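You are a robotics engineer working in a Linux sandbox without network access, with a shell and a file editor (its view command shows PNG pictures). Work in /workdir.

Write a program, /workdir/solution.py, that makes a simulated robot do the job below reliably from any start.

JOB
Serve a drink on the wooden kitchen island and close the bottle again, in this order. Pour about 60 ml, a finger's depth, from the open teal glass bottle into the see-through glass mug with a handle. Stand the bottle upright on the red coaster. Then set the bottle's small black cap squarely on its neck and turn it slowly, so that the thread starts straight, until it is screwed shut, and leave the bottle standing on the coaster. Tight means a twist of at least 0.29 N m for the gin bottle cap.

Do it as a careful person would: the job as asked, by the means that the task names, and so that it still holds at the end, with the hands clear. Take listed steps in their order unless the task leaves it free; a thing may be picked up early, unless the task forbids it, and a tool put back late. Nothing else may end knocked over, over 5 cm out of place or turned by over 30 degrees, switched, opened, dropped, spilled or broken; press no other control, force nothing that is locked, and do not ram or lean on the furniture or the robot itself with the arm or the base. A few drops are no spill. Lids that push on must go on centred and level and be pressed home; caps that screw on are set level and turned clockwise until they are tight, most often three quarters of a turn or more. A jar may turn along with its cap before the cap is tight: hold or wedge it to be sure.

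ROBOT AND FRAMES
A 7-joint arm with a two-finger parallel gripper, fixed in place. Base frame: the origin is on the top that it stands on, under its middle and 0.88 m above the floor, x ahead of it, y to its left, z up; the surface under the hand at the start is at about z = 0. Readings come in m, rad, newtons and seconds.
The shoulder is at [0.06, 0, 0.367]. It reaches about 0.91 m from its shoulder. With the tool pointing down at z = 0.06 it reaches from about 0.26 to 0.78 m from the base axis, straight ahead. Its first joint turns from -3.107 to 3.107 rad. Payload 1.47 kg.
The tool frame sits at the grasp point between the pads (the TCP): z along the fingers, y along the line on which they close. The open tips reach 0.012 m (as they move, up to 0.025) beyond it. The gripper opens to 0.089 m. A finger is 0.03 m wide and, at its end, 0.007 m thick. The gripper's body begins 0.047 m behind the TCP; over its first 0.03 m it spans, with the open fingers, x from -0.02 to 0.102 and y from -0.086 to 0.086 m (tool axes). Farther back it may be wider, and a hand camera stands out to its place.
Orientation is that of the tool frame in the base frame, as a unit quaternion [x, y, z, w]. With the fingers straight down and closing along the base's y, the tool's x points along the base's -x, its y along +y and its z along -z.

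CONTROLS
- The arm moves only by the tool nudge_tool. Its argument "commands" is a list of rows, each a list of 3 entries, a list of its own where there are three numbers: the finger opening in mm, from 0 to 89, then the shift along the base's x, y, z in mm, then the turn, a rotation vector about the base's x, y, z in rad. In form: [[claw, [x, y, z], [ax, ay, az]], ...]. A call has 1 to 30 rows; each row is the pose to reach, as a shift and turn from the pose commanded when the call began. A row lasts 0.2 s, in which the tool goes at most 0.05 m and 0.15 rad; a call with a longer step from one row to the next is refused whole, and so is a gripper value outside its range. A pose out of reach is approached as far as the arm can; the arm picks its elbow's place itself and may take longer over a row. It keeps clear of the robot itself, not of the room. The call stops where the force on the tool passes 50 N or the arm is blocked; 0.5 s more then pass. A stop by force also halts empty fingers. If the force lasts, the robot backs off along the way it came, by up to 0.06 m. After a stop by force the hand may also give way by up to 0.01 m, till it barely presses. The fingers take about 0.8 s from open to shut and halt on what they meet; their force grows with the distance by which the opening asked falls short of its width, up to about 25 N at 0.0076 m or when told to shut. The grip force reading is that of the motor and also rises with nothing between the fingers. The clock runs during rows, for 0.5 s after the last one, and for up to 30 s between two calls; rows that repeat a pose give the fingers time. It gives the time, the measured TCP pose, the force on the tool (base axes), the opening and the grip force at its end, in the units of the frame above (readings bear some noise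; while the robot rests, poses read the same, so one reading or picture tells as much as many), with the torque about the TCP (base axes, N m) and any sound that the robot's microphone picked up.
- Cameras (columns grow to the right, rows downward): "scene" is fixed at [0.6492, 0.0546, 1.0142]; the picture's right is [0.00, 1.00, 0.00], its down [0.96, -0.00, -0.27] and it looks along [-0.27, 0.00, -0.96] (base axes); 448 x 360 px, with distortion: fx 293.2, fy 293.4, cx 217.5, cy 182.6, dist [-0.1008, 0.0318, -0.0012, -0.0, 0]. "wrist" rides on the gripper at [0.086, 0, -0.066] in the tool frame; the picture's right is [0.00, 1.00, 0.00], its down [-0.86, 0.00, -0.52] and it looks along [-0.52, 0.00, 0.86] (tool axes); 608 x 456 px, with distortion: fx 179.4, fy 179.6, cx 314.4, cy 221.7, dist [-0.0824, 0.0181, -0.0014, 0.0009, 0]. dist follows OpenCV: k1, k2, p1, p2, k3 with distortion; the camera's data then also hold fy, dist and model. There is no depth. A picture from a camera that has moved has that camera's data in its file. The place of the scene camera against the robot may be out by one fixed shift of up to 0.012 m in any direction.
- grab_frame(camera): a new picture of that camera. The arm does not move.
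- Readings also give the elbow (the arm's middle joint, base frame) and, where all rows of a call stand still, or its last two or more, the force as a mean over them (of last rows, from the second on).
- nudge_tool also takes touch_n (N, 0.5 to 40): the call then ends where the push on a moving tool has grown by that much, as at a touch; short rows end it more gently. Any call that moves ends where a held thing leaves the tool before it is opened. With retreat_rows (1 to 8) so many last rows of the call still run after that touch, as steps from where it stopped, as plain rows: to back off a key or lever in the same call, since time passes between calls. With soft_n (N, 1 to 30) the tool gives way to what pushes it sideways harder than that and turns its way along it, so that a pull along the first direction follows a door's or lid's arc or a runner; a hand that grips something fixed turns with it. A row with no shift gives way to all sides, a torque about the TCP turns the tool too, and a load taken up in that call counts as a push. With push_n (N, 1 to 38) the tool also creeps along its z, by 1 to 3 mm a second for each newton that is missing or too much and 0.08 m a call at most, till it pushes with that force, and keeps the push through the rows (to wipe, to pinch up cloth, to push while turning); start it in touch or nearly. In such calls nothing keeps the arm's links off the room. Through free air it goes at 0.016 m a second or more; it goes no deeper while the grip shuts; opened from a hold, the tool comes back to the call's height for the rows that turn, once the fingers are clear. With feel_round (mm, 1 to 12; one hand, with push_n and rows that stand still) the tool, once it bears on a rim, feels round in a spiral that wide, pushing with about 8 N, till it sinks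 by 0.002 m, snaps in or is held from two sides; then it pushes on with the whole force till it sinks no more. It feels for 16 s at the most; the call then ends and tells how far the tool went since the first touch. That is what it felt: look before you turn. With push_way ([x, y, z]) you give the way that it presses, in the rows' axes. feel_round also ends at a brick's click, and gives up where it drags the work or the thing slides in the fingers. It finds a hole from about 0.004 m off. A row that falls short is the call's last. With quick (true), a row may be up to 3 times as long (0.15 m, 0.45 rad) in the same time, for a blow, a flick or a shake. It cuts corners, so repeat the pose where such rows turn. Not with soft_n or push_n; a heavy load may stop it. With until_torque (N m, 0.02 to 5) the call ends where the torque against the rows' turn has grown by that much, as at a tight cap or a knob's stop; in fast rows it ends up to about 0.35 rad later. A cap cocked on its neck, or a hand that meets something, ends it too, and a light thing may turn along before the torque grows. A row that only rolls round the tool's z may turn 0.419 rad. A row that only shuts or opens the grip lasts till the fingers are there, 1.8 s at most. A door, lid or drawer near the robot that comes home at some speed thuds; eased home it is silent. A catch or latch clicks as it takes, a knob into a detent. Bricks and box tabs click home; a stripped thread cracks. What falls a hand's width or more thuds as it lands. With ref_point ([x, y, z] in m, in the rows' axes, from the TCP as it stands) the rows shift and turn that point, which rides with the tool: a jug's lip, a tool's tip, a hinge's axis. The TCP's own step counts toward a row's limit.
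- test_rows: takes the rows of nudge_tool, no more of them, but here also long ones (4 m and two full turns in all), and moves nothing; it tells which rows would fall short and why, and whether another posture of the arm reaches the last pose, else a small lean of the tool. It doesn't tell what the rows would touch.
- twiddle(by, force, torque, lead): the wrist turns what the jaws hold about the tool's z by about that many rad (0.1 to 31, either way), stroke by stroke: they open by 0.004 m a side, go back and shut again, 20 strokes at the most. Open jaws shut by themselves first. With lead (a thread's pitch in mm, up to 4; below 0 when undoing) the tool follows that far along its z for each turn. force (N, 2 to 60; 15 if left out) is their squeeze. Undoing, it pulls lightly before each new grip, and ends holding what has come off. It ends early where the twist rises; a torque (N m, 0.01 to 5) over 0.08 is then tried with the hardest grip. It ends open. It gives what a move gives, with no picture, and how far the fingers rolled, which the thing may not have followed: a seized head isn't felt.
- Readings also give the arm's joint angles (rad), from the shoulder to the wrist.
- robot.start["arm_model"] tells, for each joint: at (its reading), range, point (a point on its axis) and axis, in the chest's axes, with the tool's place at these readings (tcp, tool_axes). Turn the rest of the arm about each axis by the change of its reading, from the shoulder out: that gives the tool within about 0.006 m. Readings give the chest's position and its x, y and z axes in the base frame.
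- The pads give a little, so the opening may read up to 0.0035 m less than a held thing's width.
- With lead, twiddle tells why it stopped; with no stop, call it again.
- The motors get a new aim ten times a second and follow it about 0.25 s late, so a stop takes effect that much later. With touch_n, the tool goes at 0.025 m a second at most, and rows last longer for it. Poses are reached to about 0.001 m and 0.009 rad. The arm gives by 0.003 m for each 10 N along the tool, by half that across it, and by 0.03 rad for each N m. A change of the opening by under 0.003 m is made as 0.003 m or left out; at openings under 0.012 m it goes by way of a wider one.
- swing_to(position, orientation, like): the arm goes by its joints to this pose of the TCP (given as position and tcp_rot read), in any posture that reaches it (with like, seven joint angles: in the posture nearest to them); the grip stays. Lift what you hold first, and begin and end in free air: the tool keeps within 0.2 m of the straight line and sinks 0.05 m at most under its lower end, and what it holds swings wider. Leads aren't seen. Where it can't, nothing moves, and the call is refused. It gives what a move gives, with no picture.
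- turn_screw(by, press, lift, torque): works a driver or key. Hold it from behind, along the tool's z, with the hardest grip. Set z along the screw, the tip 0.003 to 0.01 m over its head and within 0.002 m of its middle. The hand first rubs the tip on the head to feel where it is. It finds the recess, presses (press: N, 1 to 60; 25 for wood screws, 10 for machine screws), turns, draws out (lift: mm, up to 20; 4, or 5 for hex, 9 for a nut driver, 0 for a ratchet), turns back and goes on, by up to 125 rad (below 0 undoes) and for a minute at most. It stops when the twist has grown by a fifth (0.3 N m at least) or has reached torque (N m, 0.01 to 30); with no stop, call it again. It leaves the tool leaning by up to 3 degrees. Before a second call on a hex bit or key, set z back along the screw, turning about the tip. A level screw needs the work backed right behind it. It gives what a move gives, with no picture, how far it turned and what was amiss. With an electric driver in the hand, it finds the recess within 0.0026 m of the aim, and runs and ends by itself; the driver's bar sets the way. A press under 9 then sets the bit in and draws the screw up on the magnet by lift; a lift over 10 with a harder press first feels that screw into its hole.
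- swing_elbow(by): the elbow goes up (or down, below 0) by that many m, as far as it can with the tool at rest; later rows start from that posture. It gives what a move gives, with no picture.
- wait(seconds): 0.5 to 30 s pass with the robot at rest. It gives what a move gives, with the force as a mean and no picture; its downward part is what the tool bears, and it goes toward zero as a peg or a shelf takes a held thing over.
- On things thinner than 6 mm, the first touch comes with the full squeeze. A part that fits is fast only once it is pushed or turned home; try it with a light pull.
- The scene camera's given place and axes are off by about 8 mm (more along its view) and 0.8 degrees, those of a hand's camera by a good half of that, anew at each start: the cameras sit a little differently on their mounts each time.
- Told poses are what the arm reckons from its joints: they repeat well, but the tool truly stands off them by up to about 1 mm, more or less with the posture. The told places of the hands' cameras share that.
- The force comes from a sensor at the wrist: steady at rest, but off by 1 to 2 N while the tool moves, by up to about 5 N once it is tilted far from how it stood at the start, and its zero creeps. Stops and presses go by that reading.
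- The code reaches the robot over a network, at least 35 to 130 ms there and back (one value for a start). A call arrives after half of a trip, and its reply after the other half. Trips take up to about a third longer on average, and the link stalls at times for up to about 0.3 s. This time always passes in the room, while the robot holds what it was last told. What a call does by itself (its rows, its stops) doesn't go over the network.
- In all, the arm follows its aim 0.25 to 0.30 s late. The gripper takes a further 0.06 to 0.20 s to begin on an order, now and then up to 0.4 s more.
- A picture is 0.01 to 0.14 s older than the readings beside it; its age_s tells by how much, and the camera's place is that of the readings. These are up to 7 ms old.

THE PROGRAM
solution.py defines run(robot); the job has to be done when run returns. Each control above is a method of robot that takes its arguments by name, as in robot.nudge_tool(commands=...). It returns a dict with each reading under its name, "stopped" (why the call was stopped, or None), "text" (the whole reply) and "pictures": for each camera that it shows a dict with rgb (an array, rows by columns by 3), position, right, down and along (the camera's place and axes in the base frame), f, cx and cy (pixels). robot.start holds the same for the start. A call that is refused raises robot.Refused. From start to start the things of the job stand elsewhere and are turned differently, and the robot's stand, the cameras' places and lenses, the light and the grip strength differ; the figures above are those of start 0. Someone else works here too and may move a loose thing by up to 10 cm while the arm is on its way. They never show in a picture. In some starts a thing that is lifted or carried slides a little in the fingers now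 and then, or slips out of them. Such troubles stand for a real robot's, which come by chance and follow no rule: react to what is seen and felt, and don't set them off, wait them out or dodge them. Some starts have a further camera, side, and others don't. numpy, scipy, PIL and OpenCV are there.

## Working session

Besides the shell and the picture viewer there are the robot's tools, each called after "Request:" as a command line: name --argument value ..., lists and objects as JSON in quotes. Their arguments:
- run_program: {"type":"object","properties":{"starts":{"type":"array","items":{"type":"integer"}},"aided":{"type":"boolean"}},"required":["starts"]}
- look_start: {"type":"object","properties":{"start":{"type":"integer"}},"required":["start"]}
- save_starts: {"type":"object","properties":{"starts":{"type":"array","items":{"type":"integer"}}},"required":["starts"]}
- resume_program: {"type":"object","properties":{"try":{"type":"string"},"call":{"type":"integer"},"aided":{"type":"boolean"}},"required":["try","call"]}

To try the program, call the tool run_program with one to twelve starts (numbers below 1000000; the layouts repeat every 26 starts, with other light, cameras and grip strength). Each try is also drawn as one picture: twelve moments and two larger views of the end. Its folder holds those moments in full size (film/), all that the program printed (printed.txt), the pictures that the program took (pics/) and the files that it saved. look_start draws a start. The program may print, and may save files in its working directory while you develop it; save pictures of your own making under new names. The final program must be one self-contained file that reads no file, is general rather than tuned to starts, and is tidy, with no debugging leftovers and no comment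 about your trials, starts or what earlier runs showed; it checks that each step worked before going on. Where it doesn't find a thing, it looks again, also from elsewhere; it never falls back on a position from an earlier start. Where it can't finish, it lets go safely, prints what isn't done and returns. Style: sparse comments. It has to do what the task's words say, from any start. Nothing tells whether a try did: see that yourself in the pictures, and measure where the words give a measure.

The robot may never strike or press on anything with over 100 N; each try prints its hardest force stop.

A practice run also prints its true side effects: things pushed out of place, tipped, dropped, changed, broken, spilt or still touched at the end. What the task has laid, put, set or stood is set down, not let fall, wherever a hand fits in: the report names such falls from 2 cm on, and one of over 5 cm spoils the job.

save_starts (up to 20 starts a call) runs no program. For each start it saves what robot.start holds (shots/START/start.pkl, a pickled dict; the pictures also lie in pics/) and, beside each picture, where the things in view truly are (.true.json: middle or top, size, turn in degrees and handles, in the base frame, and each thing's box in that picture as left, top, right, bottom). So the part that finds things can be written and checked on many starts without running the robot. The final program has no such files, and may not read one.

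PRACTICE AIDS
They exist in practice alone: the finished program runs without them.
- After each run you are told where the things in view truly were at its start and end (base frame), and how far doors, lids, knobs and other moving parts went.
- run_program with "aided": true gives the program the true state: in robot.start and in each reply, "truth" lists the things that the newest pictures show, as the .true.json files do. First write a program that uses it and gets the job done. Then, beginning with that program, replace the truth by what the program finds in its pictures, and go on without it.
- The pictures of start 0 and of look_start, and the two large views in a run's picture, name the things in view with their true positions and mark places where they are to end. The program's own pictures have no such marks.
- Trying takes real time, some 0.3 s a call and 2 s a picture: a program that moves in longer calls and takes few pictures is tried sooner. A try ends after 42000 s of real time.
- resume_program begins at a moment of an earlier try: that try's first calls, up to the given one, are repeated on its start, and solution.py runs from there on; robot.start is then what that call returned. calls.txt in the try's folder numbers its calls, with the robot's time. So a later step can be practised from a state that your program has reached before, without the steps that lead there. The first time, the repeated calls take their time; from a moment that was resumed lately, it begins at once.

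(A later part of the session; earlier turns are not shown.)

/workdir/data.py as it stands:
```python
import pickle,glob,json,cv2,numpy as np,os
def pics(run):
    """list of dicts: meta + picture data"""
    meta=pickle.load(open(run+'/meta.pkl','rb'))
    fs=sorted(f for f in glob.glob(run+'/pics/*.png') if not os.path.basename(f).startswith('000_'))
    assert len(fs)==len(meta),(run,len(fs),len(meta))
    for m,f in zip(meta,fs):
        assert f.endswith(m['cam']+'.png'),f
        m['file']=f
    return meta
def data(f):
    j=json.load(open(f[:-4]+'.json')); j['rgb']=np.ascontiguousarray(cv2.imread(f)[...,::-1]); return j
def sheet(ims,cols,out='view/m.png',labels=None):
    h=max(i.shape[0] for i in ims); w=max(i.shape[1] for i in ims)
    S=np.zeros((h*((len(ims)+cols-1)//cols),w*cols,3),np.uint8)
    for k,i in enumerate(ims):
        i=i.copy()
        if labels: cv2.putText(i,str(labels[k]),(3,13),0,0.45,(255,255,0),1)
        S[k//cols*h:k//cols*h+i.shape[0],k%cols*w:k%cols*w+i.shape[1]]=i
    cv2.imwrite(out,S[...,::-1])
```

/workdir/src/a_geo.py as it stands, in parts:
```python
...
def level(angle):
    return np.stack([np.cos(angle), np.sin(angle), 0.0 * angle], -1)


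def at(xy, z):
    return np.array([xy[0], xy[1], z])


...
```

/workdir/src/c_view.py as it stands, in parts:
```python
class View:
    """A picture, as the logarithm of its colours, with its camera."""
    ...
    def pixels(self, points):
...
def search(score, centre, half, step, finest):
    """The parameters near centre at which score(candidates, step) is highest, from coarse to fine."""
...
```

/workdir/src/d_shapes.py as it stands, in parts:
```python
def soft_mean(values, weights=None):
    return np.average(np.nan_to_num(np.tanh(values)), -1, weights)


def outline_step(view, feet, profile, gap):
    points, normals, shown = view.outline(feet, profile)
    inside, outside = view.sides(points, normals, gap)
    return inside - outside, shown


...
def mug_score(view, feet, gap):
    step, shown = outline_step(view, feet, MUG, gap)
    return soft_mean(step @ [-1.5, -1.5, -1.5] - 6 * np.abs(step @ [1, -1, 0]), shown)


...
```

```bash
cd /workdir && for r in runs/019*; do echo $r; grep -v '^$' $r/printed.txt | awk '/== take_cap/{exit} {print}' | grep -o '^ #[0-9]* [a-z]* [0-9.]*\|B\[[^]]*\] y[^ ]* t[0-9]* in\[[^]]*\]' | awk '/^ #/{c=$1" "$3} /^B/{print c, $(NF-2),$(NF-1),$NF}' | awk '{k=$3 $4 $5; if(k!=p) printf "%s %s %s; ", $1,$2,k; p=k}'; echo; done
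```

```text
runs/019_start12
#16 22.7 in[4,-1,-1]; #20 26.7 in[4,0,-1]; #21 31.1 in[4,-1,-1]; #25 33.4 in[4,0,-1]; #30 37.2 in[3,0,-1]; #31 41.9 in[-4,0,-1]; #34 45.2 in[-4,-1,-2]; #36 46.5 in[-4,-1,-1]; #37 49.1 in[-4,0,-1]; 
runs/019_start30
#16 20.2 in[4,0,1]; #18 22.9 in[4,0,0]; #20 25.2 in[4,0,1]; #21 29.5 in[3,0,0]; #30 36.3 in[2,0,0]; #31 41.9 in[-8,0,0]; #34 44.9 in[-12,0,1]; #38 49.7 in[-13,0,7]; 
runs/019_start32
#19 24.3 in[4,0,1]; #21 27.3 in[5,0,1]; #22 32.8 in[5,0,0]; #27 37.1 in[4,0,0]; #31 39.6 in[4,0,-1]; #32 45.2 in[4,0,0]; #37 49.7 in[5,0,0]; #38 52.3 in[4,0,0]; #39 53.6 in[3,0,-2]; 
runs/019_start36
#19 23.8 in[3,0,1]; #22 30.3 in[0,0,1]; #32 42.6 in[0,0,2]; #35 45.9 in[-5,0,2]; #37 47.0 in[-6,0,2]; #39 50.9 in[-8,-2,13]; 
runs/019_start39
#16 22.7 in[4,0,0]; #18 24.6 in[3,-1,0]; #20 26.9 in[4,0,0]; #21 31.1 in[3,1,0]; #25 33.6 in[3,0,1]; #26 35.3 in[3,0,0]; #31 42.1 in[1,1,-1]; #34 45.3 in[1,0,-1]; #38 50.6 in[1,0,-5]; 
runs/019_start41

runs/019_start42
#19 25.5 in[4,0,-1]; #21 27.3 in[4,0,-2]; #24 35.0 in[4,0,-1]; #28 37.3 in[4,0,-2]; #29 38.9 in[3,0,-1]; #34 46.6 in[4,0,-2]; #39 51.1 in[4,0,-1]; #40 53.7 in[4,0,-2]; #41 54.9 in[4,1,-1]; 
runs/019_start43
#18 22.9 in[4,0,1]; #20 24.9 in[1,0,1]; #33 42.9 in[2,0,1]; #36 46.3 in[-1,0,1]; #38 47.4 in[0,0,1]; #39 50.0 in[-1,0,1]; #40 51.3 in[-1,1,-1]; 
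runs/019_start45
#18 22.2 in[4,0,-1]; #27 33.3 in[4,0,0]; #28 35.0 in[4,1,-1]; #32 37.4 in[4,0,0]; #33 40.5 in[4,0,-1]; #36 43.7 in[4,0,0]; #38 44.8 in[4,0,-1]; #40 48.9 in[4,-1,-3]; 
runs/019_start46
#21 27.1 in[3,-1,-2]; 
runs/019_start47
#18 21.1 in[3,0,0]; #20 23.4 in[4,0,0]; #21 29.0 in[3,0,-1]; #26 32.7 in[3,-1,-1]; #30 34.9 in[-4,0,-2]; #31 40.6 in[-10,-1,-1]; #34 43.5 in[-9,0,-1]; #36 44.4 in[-10,0,-1]; #37 46.9 in[-9,0,-1]; #38 48.1 in[-10,-1,4]; 
runs/019_start49
#21 26.8 in[3,0,-3]; #23 29.1 in[3,-1,-2]; #24 34.2 in[4,0,-2]; #29 39.5 in[4,-1,-2]; #33 42.0 in[3,0,-2]; #41 55.9 in[3,0,-5]; 
```

```bash
cd /workdir && ls runs | tr '\n' ' '; grep -B3 -A2 "left the tool" runs/018_start12/printed.txt | cut -c1-300; grep -B3 "left the tool" runs/019_start32/printed.txt runs/019_start43/printed.txt | cut -c1-330 | tail -34
```

```text
003_start0 004_start0 005_start0 006_start0 007_start0 008_start3 008_start6 009_start3 010_start3 011_start3 012_start3 013_start3 014_start3 015_start3 016_start3 017_start1 017_start14 018_start11 018_start12 018_start15 018_start19 018_start2 018_start20 018_start23 018_start4 018_start5 018_start7 018_start8 018_start9 019_start12 019_start30 019_start32 019_start36 019_start39 019_start41 019_start42 019_start43 019_start45 019_start46 019_start47 019_start49  #24 nudge 21.8 [0.506, 0.1054, 0.1181] F [-1.63, -0.17, 0.47] T [-0.19, 0.12, -0.15] w 0.0824 q [0.8, 1.08, -0.07, 1.61, -1.02, 1.77, 2.72]  B[0.507, 0.106, 0.122] y-26.0 t0 in[4, -1, 0]  
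 #25 nudge 23.8 [0.506, 0.1056, 0.1376] F [0.3, 0.4, -6.4] T [0.05, 0.02, -0.12] w 0.0821 q [0.81, 1.01, -0.07, 1.66, -1.03, 1.77, 2.71]  B[0.506, 0.107, 0.128] y-27.0 t0 in[-10, 0, -1]  
== pour
 #27 nudge 26.0 [0.506, 0.1062, 0.2257] F [-1.4, 0.5, 0.1] T [0.04, 0.0, 0.06] w 0.0313 q [0.83, 0.79, -0.09, 1.78, -1.05, 1.82, 2.61]  B[0.505, 0.109, 0.122] y-31.0 t0 stopped in row 5: the held thing left the tool; the commanded pose is  
Not done: the arm fell short of a move

runs/019_start32/printed.txt- #493 nudge 589.0 [0.4724, 0.0671, 0.2791] F [0.0, 0.0, 0.1] T [0.01, 0.02, -0.02] w 0.0341 g 27.8 q [0.09, -0.11, 0.07, 2.31, 0.01, 0.94, -0.01]  K[0.473, 0.067, 0.265] y-120.0 t180 in[1, 0, 14] 
runs/019_start32/printed.txt-Trouble: the cap did not go over the neck
runs/019_start32/printed.txt-== let_go
runs/019_start32/printed.txt: #494 nudge 593.1 [0.656, 0.0087, 0.1537] F [0.1, 0.2, 0.1] T [-0.03, 0.03, -0.02] w 0.0 g 21.9 q [0.01, 0.62, 0.0, 1.68, 0.0, 0.83, -0.0]  K[0.63, 0.016, 0.017] y-100.0 t90 stopped in row 17: the held thing left the tool; the commanded pose is
--
runs/019_start32/printed.txt-  > g cap [0.6276 0.0264] 0.69 [0.72] err [-5.4  0.4] 0.0s fit 0.62 [ 3.5 -3.5 -4.5]
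runs/019_start32/printed.txt- #530 nudge 641.7 [0.6312, 0.0258, 0.0264] F [-0.2, -0.05, 0.25] T [0.03, -0.01, -0.02] w 0.0379 g 27.6 q [0.03, 0.83, 0.01, 1.76, -0.02, 0.56, 0.0]  K[0.633, 0.026, 0.017] y-97.0 t89 in[2, 0, 9] 
runs/019_start32/printed.txt- #531 nudge 643.2 [0.6309, 0.0258, 0.0461] F [0.0, 0.0, 0.3] T [-0.01, 0.01, -0.02] w 0.0379 g 27.5 q [0.04, 0.78, 0.01, 1.78, -0.01, 0.58, 0.01]  K[0.633, 0.026, 0.037] y-97.0 t89 in[2, 0, 9] 
runs/019_start32/printed.txt: #532 nudge 645.4 [0.631, 0.0257, 0.2773] F [-0.2, 0.0, -0.2] T [0.0, -0.01, -0.02] w 0.0036 g 2.4 q [0.03, 0.38, 0.02, 1.7, -0.01, 1.06, -0.0]  K[0.651, 0.064, 0.012] y34.0 t0 stopped in row 8: the held thing left the tool; the commanded pose is 
--
runs/019_start43/printed.txt-  > g cap [0.7199 0.0304] 0.55 [0.6] err [-0.1  0.4] 0.0s fit 0.48 [-4.1 -6.9  6.2]
runs/019_start43/printed.txt- #54 nudge 71.9 [0.721, 0.0304, 0.0261] F [-0.01, 0.09, 0.5] T [0.02, -0.03, 0.0] w 0.034 g 27.7 q [0.04, 1.1, 0.02, 1.24, -0.02, 0.81, 0.02]  K[0.72, 0.03, 0.013] y0.0 t0 in[-1, 0, 13] 
runs/019_start43/printed.txt- #55 nudge 73.6 [0.7215, 0.0304, 0.0461] F [-0.6, 0.1, 0.0] T [0.0, -0.09, 0.0] w 0.034 g 27.5 q [0.04, 1.05, 0.02, 1.25, -0.02, 0.83, 0.02]  K[0.72, 0.03, 0.032] y0.0 t0 in[-2, 0, 14] 
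runs/019_start43/printed.txt: #56 nudge 75.1 [0.7203, 0.03, 0.1666] F [-0.2, 0.0, -0.1] T [0.02, -0.02, 0.0] w 0.0 g 13.8 q [0.02, 0.84, 0.03, 1.28, -0.01, 1.03, 0.0]  K[0.738, 0.035, 0.012] y-19.0 t0 stopped in row 5: the held thing left the tool; the commanded pose is 
--
runs/019_start43/printed.txt-  > g cap [0.7378 0.0359] 0.54 [0.59] err [-0.2  0.9] 0.0s fit 0.48 [-4.1 -6.9  6.2]
runs/019_start43/printed.txt- #73 nudge 102.0 [0.7381, 0.0351, 0.0274] F [0.17, 0.04, 0.76] T [0.02, 0.01, 0.0] w 0.034 g 27.9 q [0.04, 1.04, 0.02, 1.42, -0.03, 0.48, 0.02]  
runs/019_start43/printed.txt- #74 nudge 103.6 [0.7379, 0.035, 0.0474] F [0.2, -0.3, 0.0] T [0.06, 0.03, 0.0] w 0.034 g 27.9 q [0.04, 0.99, 0.02, 1.44, -0.02, 0.52, 0.02]  K[0.738, 0.035, 0.032] y-19.0 t0 in[-3, 0, 15] 
runs/019_start43/printed.txt: #75 nudge 105.6 [0.7386, 0.0349, 0.257] F [-0.4, -0.4, 0.8] T [0.06, -0.04, 0.01] w 0.0 g 21.6 q [0.04, 0.63, 0.02, 1.41, -0.02, 0.89, 0.01]  K[0.733, 0.048, 0.012] y-19.0 t0 stopped in row 8: the held thing left the tool; the commanded pose is 
--
runs/019_start43/printed.txt- #95 nudge 132.9 [0.7338, 0.0494, 0.0477] F [-0.8, -0.3, 0.2] T [0.08, -0.1, 0.01] w 0.034 g 28.2 q [0.06, 0.98, 0.01, 1.46, -0.02, 0.51, 0.02]  K[0.733, 0.049, 0.033] y-21.0 t2 in[-4, 0, 14] 
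runs/019_start43/printed.txt- #96 nudge 135.4 [0.7334, 0.049, 0.3098] F [0.0, 0.3, 0.1] T [-0.03, 0.0, -0.02] w 0.034 g 28.0 q [0.06, 0.58, 0.02, 1.34, -0.01, 1.02, 0.01]  K[0.732, 0.049, 0.295] y-21.0 t2 in[-4, 0, 14] 
runs/019_start43/printed.txt-== set_cap
runs/019_start43/printed.txt: #97 nudge 136.8 [0.6189, 0.0238, 0.3102] F [-0.1, 0.2, -0.1] T [-0.01, 0.0, 0.01] w 0.0 g 20.3 q [0.04, 0.17, 0.01, 1.95, -0.01, 0.82, 0.03]  K[0.732, 0.022, 0.021] y-168.0 t177 stopped in row 5: the held thing left the tool; the commanded pose is 
--
runs/019_start43/printed.txt-  > g cap [0.7504 0.0241] 0.57 [0.63] err [-0.6  0.1] 0.0s fit 0.48 [-4.1 -6.9  6.2]
runs/019_start43/printed.txt- #114 nudge 161.2 [0.7503, 0.0238, 0.0276] F [-0.02, 0.15, 0.62] T [-0.01, -0.03, -0.01] w 0.034 g 27.7 q [0.03, 1.07, 0.01, 1.35, -0.01, 0.52, 0.01]  K[0.75, 0.024, 0.012] y-157.0 t180 in[-3, 0, 15] 
runs/019_start43/printed.txt- #115 nudge 162.9 [0.7498, 0.0236, 0.0468] F [-0.1, 0.2, -0.2] T [-0.02, 0.01, 0.0] w 0.034 g 27.4 q [0.03, 1.03, 0.01, 1.37, -0.01, 0.54, 0.01]  K[0.75, 0.023, 0.031] y-157.0 t180 in[-3, 1, 16] 
runs/019_start43/printed.txt: #116 nudge 164.8 [0.7498, 0.0243, 0.2113] F [-0.2, -0.4, 0.3] T [0.08, -0.02, 0.02] w 0.0 g 20.2 q [0.04, 0.73, 0.0, 1.39, -0.01, 0.83, 0.02]  K[0.703, 0.023, 0.012] y-151.0 t180 stopped in row 6: the held thing left the tool; the commanded pose is 
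--
runs/019_start43/printed.txt- #426 nudge 553.5 [0.7041, 0.0248, 0.0461] F [-0.1, -0.1, -0.1] T [0.01, 0.0, -0.02] w 0.0337 g 27.0 q [0.04, 0.99, -0.0, 1.38, 0.0, 0.77, 0.0]  K[0.703, 0.025, 0.032] y-152.0 t180 in[-1, 0, 14] 
runs/019_start43/printed.txt- #427 nudge 556.9 [0.7041, 0.0249, 0.3091] F [-0.1, -0.1, 0.1] T [0.02, -0.01, -0.02] w 0.0337 g 27.5 q [0.04, 0.65, -0.0, 1.18, 0.0, 1.31, 0.0]  K[0.703, 0.025, 0.295] y-152.0 t179 in[-1, 0, 14] 
runs/019_start43/printed.txt-== set_cap
runs/019_start43/printed.txt: #428 nudge 558.4 [0.5915, 0.0062, 0.3086] F [0.3, -0.3, 0.2] T [0.05, 0.06, -0.02] w 0.0 g 17.6 q [0.03, 0.22, -0.02, 1.82, 0.01, 1.1, 0.02]  K[0.488, 0.002, 0.013] y-153.0 t176 stopped in row 5: the held thing left the tool; the commanded pose is 
```

```bash
cd /workdir && cat > t_caps.py <<'E'
from data import *
import sys
exec(open('src/a_geo.py').read()); exec(open('src/c_view.py').read())
ims=[];lab=[]
for run in ('runs/019_start32','runs/019_start43','runs/019_start47'):
    seen=set()
    for m in pics(run):
        K=m['truth'].get('gin bottle cap')
        if not K or K['centre'][2]>0.03 or m['cam']!='wrist': continue
        if not ('take_cap' in m['stack'] or K['tilt']==90): continue
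        d=data(m['file']); v=View(d); u=v.pixels(np.array(K['centre']))
        dist=np.linalg.norm(v.position-K['centre'])
        key=(round(K['tilt']/45),round(dist,1),round(K['centre'][0],2))
        if key in seen or not(0<u[0]<608 and 0<u[1]<456): continue
        seen.add(key)
        r=int(max(10,0.04/dist*180))
        im=cv2.getRectSubPix(d['rgb'],(2*r,2*r),(float(u[0]),float(u[1])))
        ims.append(cv2.resize(im,(200,200),interpolation=cv2.INTER_CUBIC)); lab.append('%s %s t%d d%.2f'%(run[-2:],m['n'],K['tilt'],dist))
print(len(ims)); sheet(ims[:36],6,labels=lab)
E
python3 t_caps.py
```

```text
37
```

View /workdir/view/m.png

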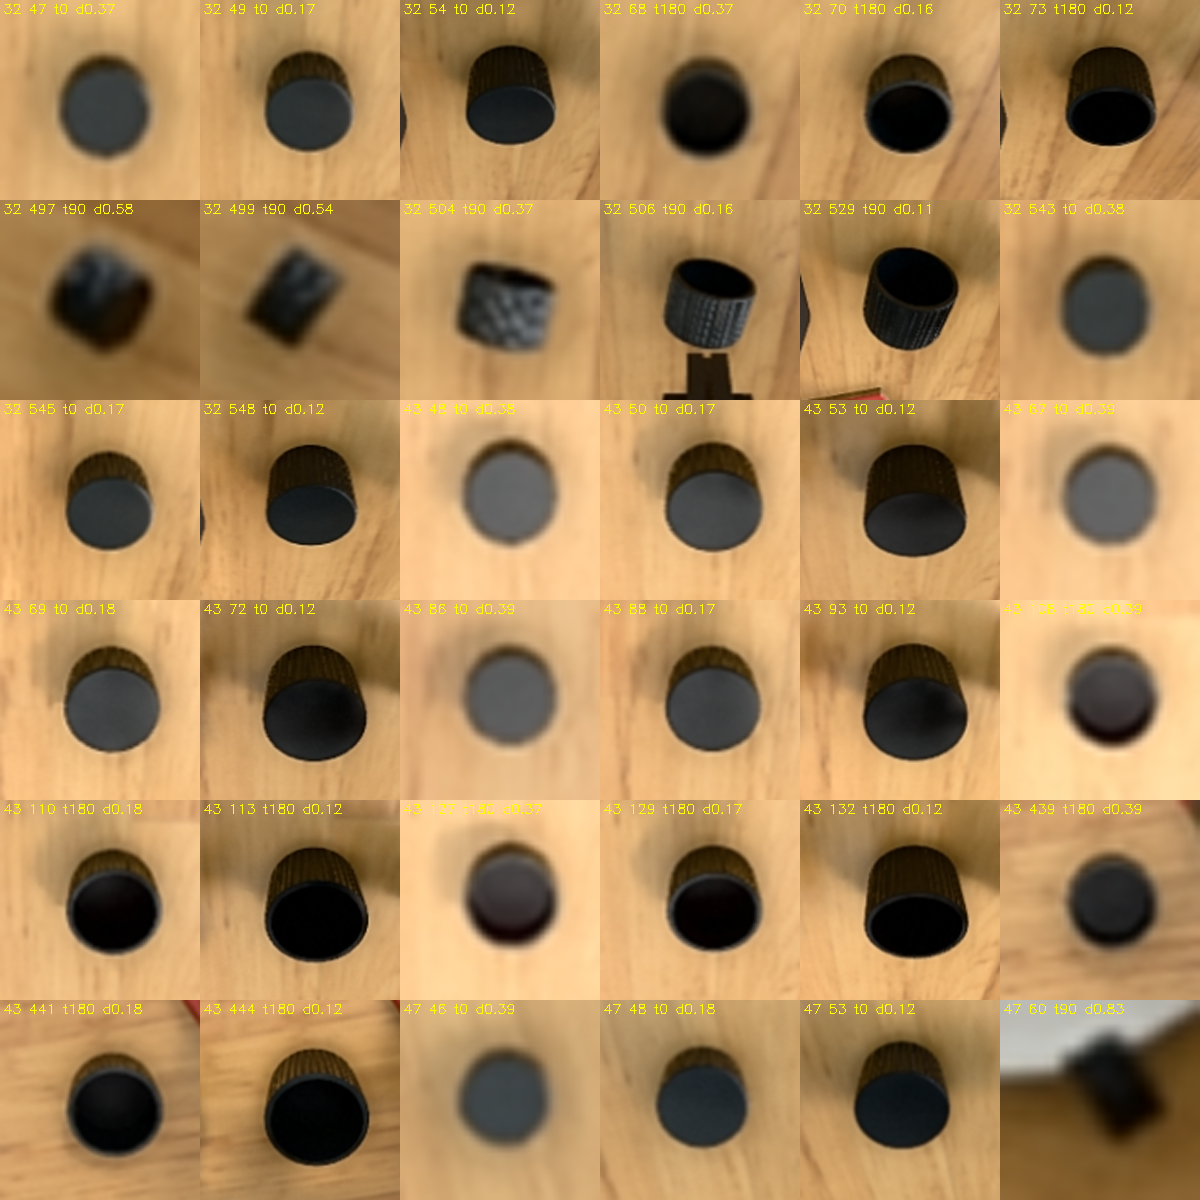

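```bash
cd /workdir && grep -n -A32 "def take_cap" runs/018_start2/solution.py; grep -v '^$' runs/018_start2/printed.txt | awk '/== take_cap/{f=1} f' | cut -c1-230 | head -16
```

```text
458:    def take_cap(self):
459-        arm = self.arm
460-        self.overhead(self.room.point(0.68, 0.08))
461-        self.refind("cap")
462-        for _ in range(5):
463-            yaw, lean = self.cap_way()
464-            axes, height = leaning(yaw, lean), 0.026 + 0.008 * lean
465-            arm.claw = 60
466-            arm.travel([(at(self.place["cap"], z), axes) for z in (0.31, 0.09)])
467-            if self.refind("cap") < 0.02:
468-                arm.settle(at(self.place["cap"], 0.055), axes, 0.0015)
469-                if not arm.feel(at(self.place["cap"], height), axes, 4):
470-                    self.refind("cap")
471-                    cap = axes.T @ (at(self.place["cap"], 0) - arm.position) * [1, 0, 1]
472-                    arm.grip(0)
473-                    if 0.03 < arm.width < 0.038:
474-                        self.holding = "cap"
475-                        self.eyes.look("wrist", "held")
476-                        arm.move(arm.position + 0.02 * UP, axes, pace=0.005)
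477-                        self.eyes.look("wrist", "held")
478-                        arm.move(at(arm.position, 0.31), axes, pace=0.03)
479-                        return cap, lean
480-                    arm.grip(60)
481-            arm.move(at(arm.position, 0.31), axes)
482-        raise Failed("the cap could not be grasped")
483-
484-    def set_cap(self):
485-        arm = self.arm
486-        cap, lean = self.take_cap()
487-        yaw = bearing(self.place["bottle"])
488-        axes = leaning(yaw, lean)
489-        rim = COASTER_Z + NECK_TOP
490-        arm.move(at(self.place["bottle"], 0.31) - 0.04 * level(yaw), axes, pace=0.03)
```

```bash
cd /workdir && for r in runs/017* runs/018* runs/019*; do printf "%s: " $r;  grep -v '^$' $r/printed.txt | awk '/== take_cap/{f=1} /== screw/{f=0} f' | grep -o 'K\[[^]]*\] y[^ ]* t[0-9]* in\[[^]]*\]' | awk '{k=$(NF-3) $(NF-2) $(NF-1) $NF; if(k!=p) printf "%s ", k; p=k}' | cut -c1-200; echo; done; grep -v '^$' runs/019_start46/printed.txt | awk '/== take_bottle/{f=1} f' | cut -c1-250 | head -24
```

```text
runs/017_start1: 
runs/017_start14: 
runs/018_start11: 
runs/018_start12: 
runs/018_start15: 
runs/018_start19: 
runs/018_start2: 
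runs/018_start20: 
runs/018_start23: 
runs/018_start4: 
runs/018_start5: 
runs/018_start7: 
runs/018_start8: 
runs/018_start9: 
runs/019_start12: t0in[-5,0,16] t2in[-5,0,13] t2in[-5,1,14] t4in[-5,1,10] t4in[-5,0,9] t4in[-4,0,9] t4in[-5,1,10] t0in[-4,0,11] 

runs/019_start30: t0in[-8,0,16] t0in[-7,-1,16] t0in[-8,0,16] t0in[-7,0,16] t0in[-8,-1,16] t0in[-8,0,16] 

runs/019_start32: t0in[0,0,14] t180in[-1,0,13] t180in[0,0,12] t180in[0,1,12] t180in[-1,0,13] t180in[0,0,13] t179in[0,1,13] t180in[0,0,13] t180in[0,0,12] t180in[0,0,13] t180in[0,1,13] t180in[-1,0,13] t180in[0,0,13] t180

runs/019_start36: t0in[-5,0,15] t1in[-5,0,15] t0in[-4,0,15] t1in[-5,0,16] t0in[-4,0,15] t0in[-5,0,16] t1in[-4,0,16] t0in[-4,0,16] t0in[-5,0,16] t0in[-5,1,16] 

runs/019_start39: t0in[-4,-1,15] t0in[-5,0,16] t0in[-4,-1,15] t0in[-4,0,15] t1in[-5,0,15] t0in[-5,0,15] 

runs/019_start41: 
runs/019_start42: t0in[-7,-1,16] t1in[-7,-1,15] t2in[-6,0,15] t1in[-6,0,16] t3in[-7,-1,13] t3in[-7,0,14] t3in[-6,0,14] t3in[-7,0,14] t3in[-6,0,14] t3in[-7,0,14] t3in[-7,0,13] t3in[-7,0,14] t3in[-6,-1,14] t1in[-7,0,13] 

runs/019_start43: t0in[-1,0,13] t0in[-2,0,14] t0in[-3,0,15] t0in[-4,0,15] t2in[-4,0,14] t180in[-3,0,15] t180in[-3,1,16] t180in[0,0,13] t180in[0,0,12] t180in[1,0,12] t180in[0,0,12] t180in[0,1,13] t179in[0,0,12] t180in[0

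runs/019_start45: t0in[-3,0,15] t0in[-4,-1,14] t0in[-4,0,15] t0in[-3,-1,15] t1in[-4,0,16] t0in[-4,-1,15] 

runs/019_start46: 
runs/019_start47: t0in[-4,1,15] 

runs/019_start49: t0in[-5,1,15] t0in[-5,0,15] t0in[-5,0,14] t0in[-5,0,15] t0in[-5,-1,15] t0in[-5,0,14] 

== take_bottle
 #8 swing 11.8 [0.5718, -0.4669, 0.3603] F [1.6, -0.9, 1.4] T [0.25, -0.04, -0.15] w 0.0887 g 0.0 q [-0.42, 0.53, -0.06, 1.79, -1.94, 1.16, 2.41]  K[0.566, -0.523, 0.012] y-45.0 t0 
  > <genexpr> bottle [ 0.5857 -0.6375] 0.75 [0.75] err [ 1.7 -8.5] 0.1s fit 0.37 [ 3.6  1.9 -6.8]
  > <genexpr> mug [ 0.1393 -0.1823] 0.71 [0.71] err [-3.1  2.1] 0.0s fit 0.37 [ 3.6  1.9 -6.8]
 #10 nudge 14.2 [0.5735, -0.4684, 0.1182] F [1.4, -0.8, 1.7] T [0.28, -0.04, -0.11] w 0.0887 g 0.0 q [-0.39, 1.11, -0.08, 1.54, -1.99, 1.29, 2.73]  
  > take_bottle bottle [ 0.5827 -0.6333] 0.55 [0.55] err [-1.3 -4.3] 0.1s fit 0.48 [ 3.6  1.5 -6.4]
 #12 nudge 15.7 [0.5774, -0.5523, 0.1168] F [1.5, -0.9, 1.3] T [0.23, -0.04, -0.14] w 0.0887 g 0.0 q [-0.52, 1.23, -0.1, 1.28, -2.06, 1.15, 2.65]  
  > take_bottle bottle [ 0.5842 -0.6308] 0.50 [0.5] err [ 0.2 -1.8] 0.1s fit 0.48 [ 3.1  1.4 -5.8]
 #14 nudge 16.9 [0.5805, -0.5767, 0.1186] F [1.5, -1.2, 1.5] T [0.25, -0.04, -0.14] w 0.0887 g 0.1 q [-0.56, 1.28, -0.11, 1.18, -2.07, 1.11, 2.62]  
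 #15 nudge 17.7 [0.5792, -0.5758, 0.1177] F [1.4, -1.0, 1.5] T [0.26, -0.04, -0.12] w 0.0887 g 0.2 q [-0.56, 1.28, -0.11, 1.19, -2.07, 1.11, 2.62]  
 #16 nudge 18.6 [0.5808, -0.5759, 0.1187] F [1.3, -0.7, 1.7] T [0.28, -0.03, -0.11] w 0.0887 g 0.0 q [-0.56, 1.28, -0.11, 1.18, -2.06, 1.1, 2.61]  
 #17 nudge 19.5 [0.5807, -0.5758, 0.1175] F [1.7, -0.9, 1.2] T [0.22, -0.04, -0.16] w 0.0887 g 0.0 q [-0.56, 1.28, -0.11, 1.18, -2.07, 1.11, 2.62]  
 #18 nudge 22.4 [0.5833, -0.6304, 0.1176] F [1.8, -0.9, 1.3] T [0.24, -0.04, -0.19] w 0.0887 g 0.1 q [-0.65, 1.44, -0.11, 0.87, -2.06, 0.99, 2.51]  
 #19 nudge 24.4 [0.5831, -0.6307, 0.1181] F [1.62, -0.81, 1.74] T [0.36, -0.1, -0.19] w 0.0815 g 27.2 q [-0.65, 1.44, -0.11, 0.87, -2.06, 0.99, 2.51]  
  > ring [97.8 -0.   0.8]
 #21 nudge 27.1 [0.5853, -0.6316, 0.1388] F [1.7, -0.9, -5.2] T [0.22, -0.04, -0.17] w 0.0815 g 27.6 q [-0.64, 1.38, -0.12, 0.93, -2.06, 0.98, 2.5]  B[0.586, -0.63, 0.142] y135.0 t0 in[3, -1, -2] 
  > ring [97.8 -0.   1.6]
== pour
 #23 nudge 29.4 [0.585, -0.6313, 0.2691] F [1.7, -0.8, -5.2] T [0.3, -0.03, -0.17] w 0.0809 g 28.0 q [-0.64, 1.04, -0.11, 1.17, -2.04, 0.93, 2.42]  B[0.586, -0.638, 0.209] y139.0 t5 
 #24 nudge 36.5 [0.2831, -0.1454, 0.2421] F [1.1, -0.9, -6.5] T [-0.5, 0.01, 0.01] w 0.0809 g 28.2 q [-0.45, 0.73, 0.12, 1.78, -0.28, 2.19, 2.22]  B[0.284, -0.1, 0.201] y29.0 t48 
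 #25 nudge 37.5 [0.2617, -0.111, 0.2405] F [1.0, -0.7, -6.4] T [-0.52, 0.05, 0.06] w 0.0809 g 27.2 q [-0.47, 0.68, 0.12, 1.9, -0.15, 2.14, 2.24]  B[0.268, -0.063, 0.202] y20.0 t51 
  > pour mug [ 0.1407 -0.1826] 0.50 [0.33 0.66] err [-1.7  1.8] 0.1s fit 0.48 [ 3.1  1.4 -5.8]
  > ring [85.8  0.   2.8]
 #29 nudge 40.0 [0.2288, -0.1103, 0.2396] F [0.7, -0.3, -6.2] T [-0.43, 0.31, 0.18] w 0.0809 g 28.1 q [-0.69, 0.61, -0.05, 2.03, 0.14, 2.08, 2.28]  B[0.261, -0.074, 0.201] y-15.0 t52 
```

```bash
cd /workdir && for s in 12 42; do grep -v '^$' runs/019_start$s/printed.txt | awk '/== set_cap/{f=1} f{print} /== screw_cap/{if(f)exit}' | sed 's/ q \[[^]]*\]//; s/ g [0-9.]*//; s/fit .*//' | cut -c1-220 | head -34; done; for r in runs/019*; do printf "%s " $r; grep -v '^$' $r/printed.txt | awk '/== set_cap/{f=1} f{print} /== screw_cap|Trouble/{if(f)exit}' | awk '/> .* neck/{printf "%s ", $0} /^ #/{n++} END{print n}' | sed 's/fit.*\]//'; done
```

```text
== set_cap
 #57 nudge 79.6 [0.4623, -0.0476, 0.3093] F [-0.1, 0.3, 0.4] T [-0.04, 0.02, -0.03] w 0.034  K[0.46, -0.048, 0.295] y-8.0 t2 in[-5, 1, 14] 
 #58 nudge 80.4 [0.4633, -0.0465, 0.2925] F [0.1, -0.2, 0.0] T [0.04, 0.03, 0.0] w 0.034  K[0.46, -0.047, 0.282] y-7.0 t4 in[-5, 1, 10] 
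  > find_neck bottle [ 0.499 -0.05 ] 0.86 [0.86] err [-0. -1.] 0.1s 
  > set_cap neck [ 0.4988 -0.049 ] 0.84 [0.84] err [-0.2 -0. ] 0.0s 
 #60 nudge 81.8 [0.5001, -0.0495, 0.2856] F [0.3, 0.1, 0.2] T [0.0, 0.05, -0.02] w 0.034  K[0.497, -0.05, 0.275] y-7.0 t4 in[-5, 1, 10] 
 #61 nudge 82.6 [0.5002, -0.049, 0.2811] F [-0.1, 0.2, 0.1] T [-0.02, 0.0, -0.01] w 0.034  K[0.497, -0.049, 0.271] y-8.0 t4 in[-5, 0, 9] 
 #62 nudge 84.6 [0.5006, -0.049, 0.2689] F [0.4, -0.1, 0.2] T [0.03, 0.04, 0.0] w 0.034  B[0.499, -0.049, 0.127] y-52.0 t0 K[0.498, -0.049, 0.259] y-7.0 t4 in[-4, 0, 9] 
 #63 nudge 87.0 [0.5008, -0.0488, 0.2546] F [-0.1, -0.2, 0.9] T [0.02, -0.05, -0.01] w 0.034  K[0.498, -0.049, 0.244] y-7.0 t4 in[-5, 1, 10] stopped in row 9: the force on the tool changed by as much as was aske
 #64 nudge 88.5 [0.5008, -0.0488, 0.2546] F [-0.25, -0.09, 0.46] T [0.03, -0.02, 0.0] w 0.0551  K[0.499, -0.049, 0.243] y-7.0 t0 in[-4, 0, 11] 
 #65 nudge 89.7 [0.5002, -0.049, 0.2946] F [0.2, 0.1, 0.4] T [0.0, 0.05, -0.01] w 0.0551  
== screw_cap
== set_cap
 #59 nudge 79.6 [0.6055, -0.0259, 0.3105] F [0.8, 0.0, 0.9] T [0.03, 0.14, 0.01] w 0.034  K[0.605, -0.026, 0.294] y50.0 t2 in[-6, 0, 15] 
 #60 nudge 80.5 [0.6066, -0.0262, 0.2927] F [0.3, 0.0, 0.5] T [0.02, 0.07, 0.01] w 0.034  K[0.606, -0.026, 0.276] y50.0 t1 in[-6, 0, 16] 
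  > find_neck bottle [ 0.6417 -0.0261] 0.62 [0.62] err [ 2.7 -0.1] 0.1s 
  > set_cap neck [ 0.6396 -0.0252] 0.83 [0.83] err [0.6 0.8] 0.0s 
 #62 nudge 81.8 [0.6399, -0.0256, 0.2857] F [0.0, -0.1, 0.5] T [0.03, 0.02, 0.03] w 0.034  K[0.638, -0.025, 0.271] y50.0 t3 in[-7, -1, 13] 
 #63 nudge 82.6 [0.6397, -0.0253, 0.2823] F [0.4, 0.0, 0.7] T [0.02, 0.09, 0.01] w 0.034  K[0.638, -0.025, 0.267] y49.0 t3 in[-7, 0, 14] 
 #64 nudge 84.5 [0.6393, -0.025, 0.276] F [0.3, -0.3, 1.4] T [0.05, 0.07, 0.02] w 0.034  B[0.639, -0.026, 0.127] y-113.0 t0 K[0.638, -0.025, 0.261] y50.0 t3 in[-6, 0, 14] stopped in row 6: the force on the tool changed b
 #65 nudge 85.3 [0.6395, -0.0253, 0.2804] F [0.3, 0.0, 0.4] T [0.02, 0.05, 0.01] w 0.034  K[0.638, -0.025, 0.265] y49.0 t3 in[-7, 0, 14] 
 #66 nudge 86.1 [0.6392, -0.0254, 0.2821] F [0.6, -0.2, 0.6] T [0.05, 0.1, 0.02] w 0.034  K[0.638, -0.025, 0.267] y49.0 t3 in[-6, 0, 14] 
 #67 nudge 87.8 [0.6395, -0.0252, 0.2754] F [0.2, -0.1, 1.0] T [0.0, 0.03, 0.01] w 0.034  B[0.64, -0.026, 0.127] y-113.0 t0 K[0.638, -0.025, 0.26] y49.0 t3 in[-7, 0, 14] stopped in row 6: the force on the tool changed by
 #68 nudge 88.6 [0.6397, -0.025, 0.2798] F [0.5, -0.2, 0.6] T [0.05, 0.11, 0.03] w 0.034  B[0.639, -0.026, 0.127] y-113.0 t0 K[0.638, -0.025, 0.265] y49.0 t3 in[-7, 0, 13] 
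 #69 nudge 89.5 [0.6406, -0.026, 0.2816] F [0.5, -0.2, 0.4] T [0.05, 0.1, 0.02] w 0.034  K[0.639, -0.026, 0.266] y49.0 t3 in[-7, 0, 14] 
 #70 nudge 91.5 [0.6403, -0.0258, 0.2699] F [0.3, -0.5, 0.8] T [0.08, 0.08, 0.04] w 0.034  B[0.64, -0.026, 0.127] y-113.0 t0 K[0.639, -0.025, 0.255] y49.0 t3 in[-6, -1, 14] 
 #71 nudge 93.5 [0.6401, -0.0262, 0.2589] F [0.5, -0.1, 0.8] T [-0.02, 0.28, 0.01] w 0.034  B[0.639, -0.026, 0.128] y-113.0 t0 K[0.638, -0.026, 0.244] y49.0 t1 in[-7, 0, 13] stopped in row 7: the force on the tool change
 #72 nudge 95.0 [0.6411, -0.0257, 0.2588] F [0.41, -0.22, 0.7] T [0.05, 0.05, 0.02] w 0.0551  B[0.64, -0.026, 0.127] y-113.0 t0 K[0.64, -0.026, 0.243] y49.0 t0 in[-6, 0, 14] 
 #73 nudge 96.3 [0.64, -0.0255, 0.2992] F [0.2, -0.3, 1.1] T [0.07, 0.06, 0.03] w 0.0551  
== screw_cap
runs/019_start12   > set_cap neck [ 0.4988 -0.049 ] 0.84 [0.84] err [-0.2 -0. ] 0.0s  8
runs/019_start30   > set_cap neck [0.6654 0.0724] 0.80 [0.8] err [1.4 0.4] 0.0s  8
runs/019_start32   > set_cap neck [0.468  0.0663] 0.72 [0.72] err [-1.   0.3] 0.0s  123
runs/019_start36   > set_cap neck [ 0.5    -0.0245] 0.83 [0.83] err [-1.   0.5] 0.0s  8
runs/019_start39   > set_cap neck [ 0.5156 -0.0089] 0.71 [0.71] err [0.6 1.1] 0.0s  11
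runs/019_start41 
runs/019_start42   > set_cap neck [ 0.6396 -0.0252] 0.83 [0.83] err [0.6 0.8] 0.0s  14
runs/019_start43 1
runs/019_start45   > set_cap neck [ 0.3725 -0.0434] 0.85 [0.86] err [-0.5  0.6] 0.0s  8
runs/019_start46 
runs/019_start47 
runs/019_start49   > set_cap neck [0.2796 0.3656] 0.75 [0.75] err [-0.4  0.6] 0.0s  8
```

```bash
cd /workdir && cat > t_k.py <<'E'
from data import *
import sys
for f in 'a_geo c_view d_shapes'.split(): exec(open('src/%s.py'%f).read())
ims=[];lab=[]
for run in sorted(glob.glob('runs/019*')):
    n=0
    for m in pics(run):
        if m['cam']!='wrist' or not ({'screw_cap','tighten'}&set(m['stack'])): continue
        n+=1
        if n>1 and 'tighten' not in m['stack']: continue
        d=data(m['file']); v=View(d); B=m['truth']['gin bottle']
        u=v.pixels(at(B['centre'],0.2))
        im=cv2.getRectSubPix(d['rgb'],(240,240),(float(u[0]),float(u[1])))
        ims.append(cv2.resize(im,(360,360),interpolation=cv2.INTER_CUBIC)); lab.append('%s %s z%.2f'%(run[-2:],m['n'],m['reading']['position'][2]))
print(len(ims)); sheet(ims[:9],3,labels=lab)
E
python3 t_k.py
```

```text
9
```

View /workdir/view/m.png

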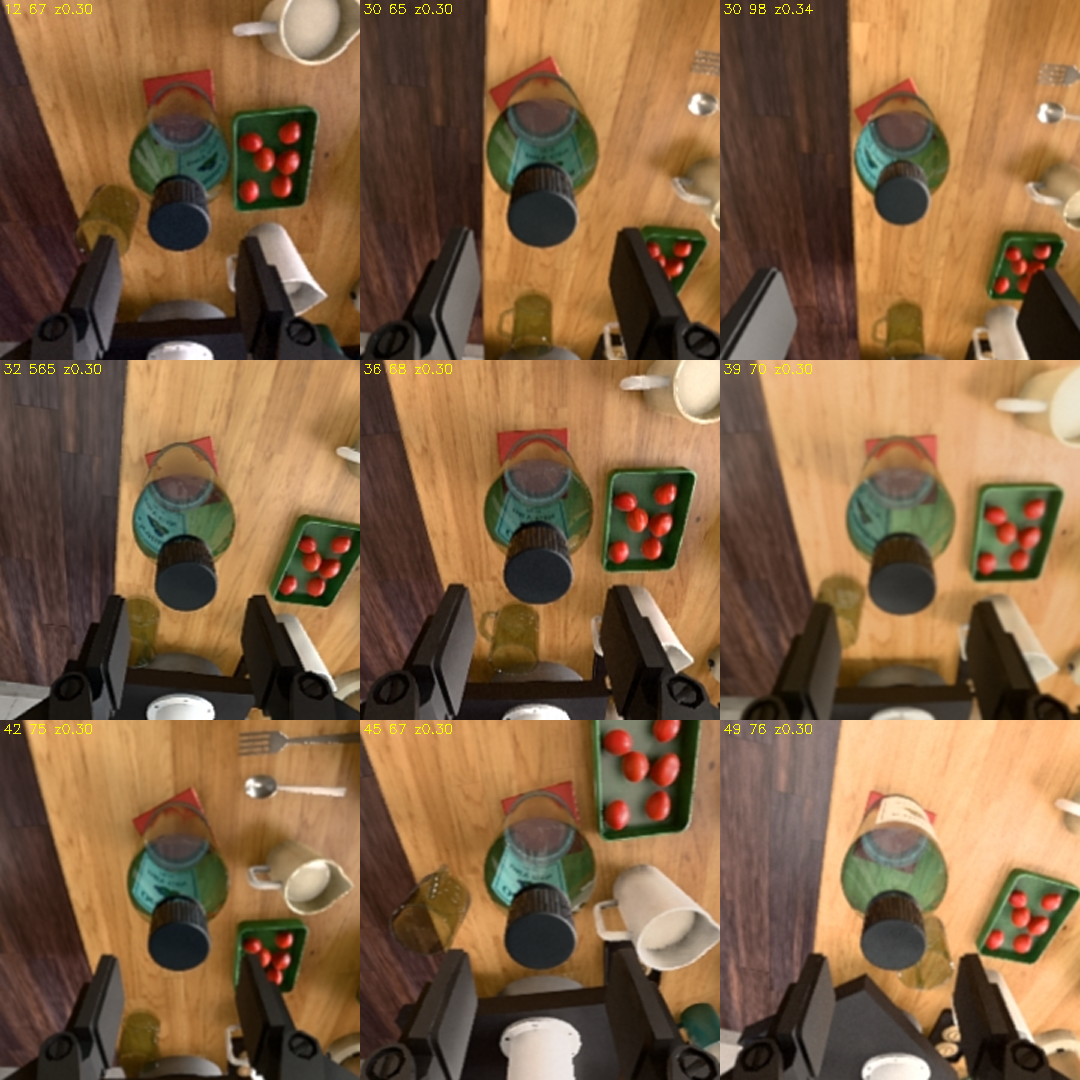

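```bash
cd /workdir && cat >> data.py <<'E'
import re
def shift_of(run):
    l=[l for l in open(run+'/printed.txt') if ' fit ' in l][-1]
    return np.array(re.search(r'fit \S+ \[([^]]*)\]',l).group(1).split(),float)/1000
def true_view(View,m,run):
    from scipy.spatial.transform import Rotation
    v=View(data(m['file']))
    if m['cam']=='wrist':
        v.position=v.position+Rotation.from_quat(m['reading']['tcp_rot']).as_matrix()@shift_of(run)
    return v
E
cat > t_k.py <<'E'
from data import *
import sys
for f in 'a_geo c_view d_shapes'.split(): exec(open('src/%s.py'%f).read())
for run in sorted(glob.glob('runs/019*')):
    n=0
    for m in pics(run):
        if m['cam']!='wrist' or not ({'screw_cap','tighten'}&set(m['stack'])): continue
        n+=1
        if n>1 and 'tighten' not in m['stack']: continue
        v=true_view(View,m,run); B=np.array(m['truth']['gin bottle cap']['centre']); out=''
        for prof in ([(0.0175,0.231),(0.0175,0.255)],[(0.0175,0.222),(0.0175,0.255)],[(0.016,0.22),(0.0175,0.231),(0.0175,0.255)]):
            def sc(p,gap):
                step,shown=outline_step(v,np.c_[p,0*p[:,0]],prof,gap); return soft_mean(step@[-0.8,-0.8,0],shown)
            p,val=search(sc,B[:2]+[0.013,-0.021],0.13,0.005,0.0008)
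            far=lambda q,gap: np.where(np.linalg.norm(q-B[:2],axis=1)>0.015,sc(q,gap),-1)
            out+=' | %s %.2f (%.2f)'%(np.round((p-B[:2])*1000,1),val,search(far,B[:2],0.13,0.005,0.0008)[1])
        print(run[-2:],m['n'],B[2],out)
E
python3 t_k.py
```

```text
12 67 0.243  | [ 4.2 -0.2] 0.57 (0.45) | [0.4 0.2] 0.46 (0.44) | [2.  0.2] 0.52 (0.61)
30 65 0.243  | [ 2.  -0.2] 0.59 (0.47) | [-1.8 -0.2] 0.49 (0.49) | [-1.  -0.6] 0.55 (0.57)
30 98 0.24  | [-7.6  0.2] 0.39 (0.29) | [-10.8   0.2] 0.34 (0.27) | [-8.2  0.8] 0.48 (0.26)
32 565 0.243  | [1.8 0.8] 0.73 (0.51) | [0.  0.2] 0.64 (0.49) | [-0.8  0.2] 0.71 (0.63)
36 68 0.243  | [3.  1.2] 0.58 (0.46) | [-0.6  2. ] 0.47 (0.44) | [0.8 2. ] 0.54 (0.55)
39 70 0.243  | [3.8 1. ] 0.57 (0.46) | [0.4 1. ] 0.49 (0.29) | [0.  1.8] 0.53 (0.58)
42 75 0.243  | [3.8 1.2] 0.61 (0.38) | [2.6 0.4] 0.48 (0.35) | [0.2 2. ] 0.55 (0.39)
45 67 0.243  | [ 2.2 -0.8] 0.54 (0.72) | [-1.6  0.8] 0.48 (0.69) | [-0.8  0.8] 0.54 (0.77)
49 76 0.244  | [0.8 2. ] 0.58 (0.34) | [-0.8 -0.6] 0.54 (0.55) | [-0.8  0.2] 0.61 (0.67)
```

```bash
cd /workdir && grep -v '^$' runs/019_start41/printed.txt | sed 's/ q \[[^]]*\]//; s/ g [0-9.]*//; s/fit .*//' | cut -c1-200 | head -26; cat > t_k.py <<'E'
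from data import *
import sys
for f in 'a_geo c_view d_shapes'.split(): exec(open('src/%s.py'%f).read())
ims=[];lab=[]
run='runs/019_start41'
for m in pics(run)[:9]:
    d=data(m['file']); v=true_view(View,m,run); M=pics(run)[-1]['truth']['glass mug']
    c=np.array(M['centre'][:2])-0.015*level(np.radians(M['yaw']))[:2]
    u=v.pixels(at(c,0.05)); dist=np.linalg.norm(v.position-at(c,0.05)); r=int(0.14/dist*v.focal[0])
    if not(0<u[0]<608 and 0<u[1]<456): continue
    im=cv2.getRectSubPix(d['rgb'],(2*r,2*r),(float(u[0]),float(u[1])))
    ims.append(cv2.resize(im,(300,300),interpolation=cv2.INTER_CUBIC)); lab.append('%s %s %.2f'%(m['cam'],m['n'],search(lambda p,g:mug_score(v,np.c_[p,0*p[:,0]],g),c,0.012,0.004,0.001)[1]))
print(c); sheet(ims[:8],4,labels=lab)
E
python3 t_k.py
```

```text
== survey
grab keys ['stopped', 'text', 'taken', 'truth', 'pictures']
 #3 swing 2.5 [0.4488, -0.1136, 0.4004] F [0.5, 0.1, 0.4] T [0.04, 0.02, -0.04] w 0.0888  B[0.492, -0.399, 0.122] y76.0 t0 M[0.206, -0.062, 0.05] y-66.0 t0 C[0.29, -0.205, 0.003] y-49.0 t0 
 #5 swing 4.5 [0.6051, -0.2683, 0.4001] F [0.2, 0.1, 0.6] T [0.06, -0.01, -0.02] w 0.0888  K[0.53, -0.488, 0.012] y-45.0 t0 
  > survey coaster [ 0.2894 -0.2064] 0.80 [0.76 0.84] err [-0.6 -1.4] 0.1s 
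  > survey coaster [ 0.291  -0.1777] 0.84 [0.84] err [ 1.  27.3] 0.0s 
  > survey bottle [ 0.4903 -0.4055] 0.52 [0.54 0.21 0.81] err [-1.7 -6.5] 0.4s 
  > survey cap [ 0.527  -0.4905] 0.43 [0.06 0.57 0.66] err [-3.  -2.5] 0.2s 
  > survey mug [ 0.1372 -0.0589] 0.25 [0.36 0.25 0.16] err [-62.7 -10.6] 0.2s 
 #8 swing 7.3 [0.4486, -0.2559, 0.4001] F [0.3, 0.1, 0.4] T [0.03, 0.01, -0.03] w 0.0888  
  > survey coaster [ 0.2886 -0.2072] 0.75 [0.76 0.84 0.63] err [-1.4 -2.2] 0.1s 
  > survey coaster [ 0.2903 -0.2055] 0.84 [0.84] err [ 0.3 -0.5] 0.0s 
  > survey bottle [ 0.4903 -0.4071] 0.47 [0.52 0.25 0.34 0.78] err [-1.7 -8.1] 0.5s 
  > survey cap [ 0.527  -0.4921] 0.34 [0.04 0.55 0.18 0.57] err [-3.  -4.1] 0.3s 
  > survey mug [ 0.1386 -0.0603] 0.25 [0.35 0.23 0.3  0.15] err [-61.3 -12. ] 0.3s 
 #11 swing 10.6 [0.6208, -0.3959, 0.4002] F [0.0, -0.3, 0.4] T [0.07, -0.02, 0.0] w 0.0888  
  > survey coaster [ 0.2882 -0.2076] 0.70 [0.83 0.64 0.64] err [-1.8 -2.6] 0.1s 
  > survey coaster [ 0.2875 -0.2083] 0.84 [0.84] err [-2.5 -3.3] 0.0s 
  > survey bottle [ 0.4903 -0.4055] 0.42 [0.21 0.35 0.3  0.82] err [-1.7 -6.5] 0.6s 
  > survey cap [ 0.5278 -0.4913] 0.48 [0.57 0.22 0.56 0.59] err [-2.2 -3.3] 0.3s 
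  > survey mug [ 0.3114 -0.4804] 0.17 [0.19 0.14 0.24 0.12] err [ 111.5 -432.2] 0.3s 
Trouble: the mug is not to be seen
== let_go
 #14 nudge 13.2 [0.6208, -0.3955, 0.4] F [0.21, 0.15, 0.29] T [0.02, 0.01, -0.01] w 0.0888  
== survey
 #17 swing 15.4 [0.4504, -0.1195, 0.3997] F [0.1, 0.2, 0.3] T [0.02, 0.0, -0.01] w 0.0888  
[ 0.19989895 -0.04829682]
```

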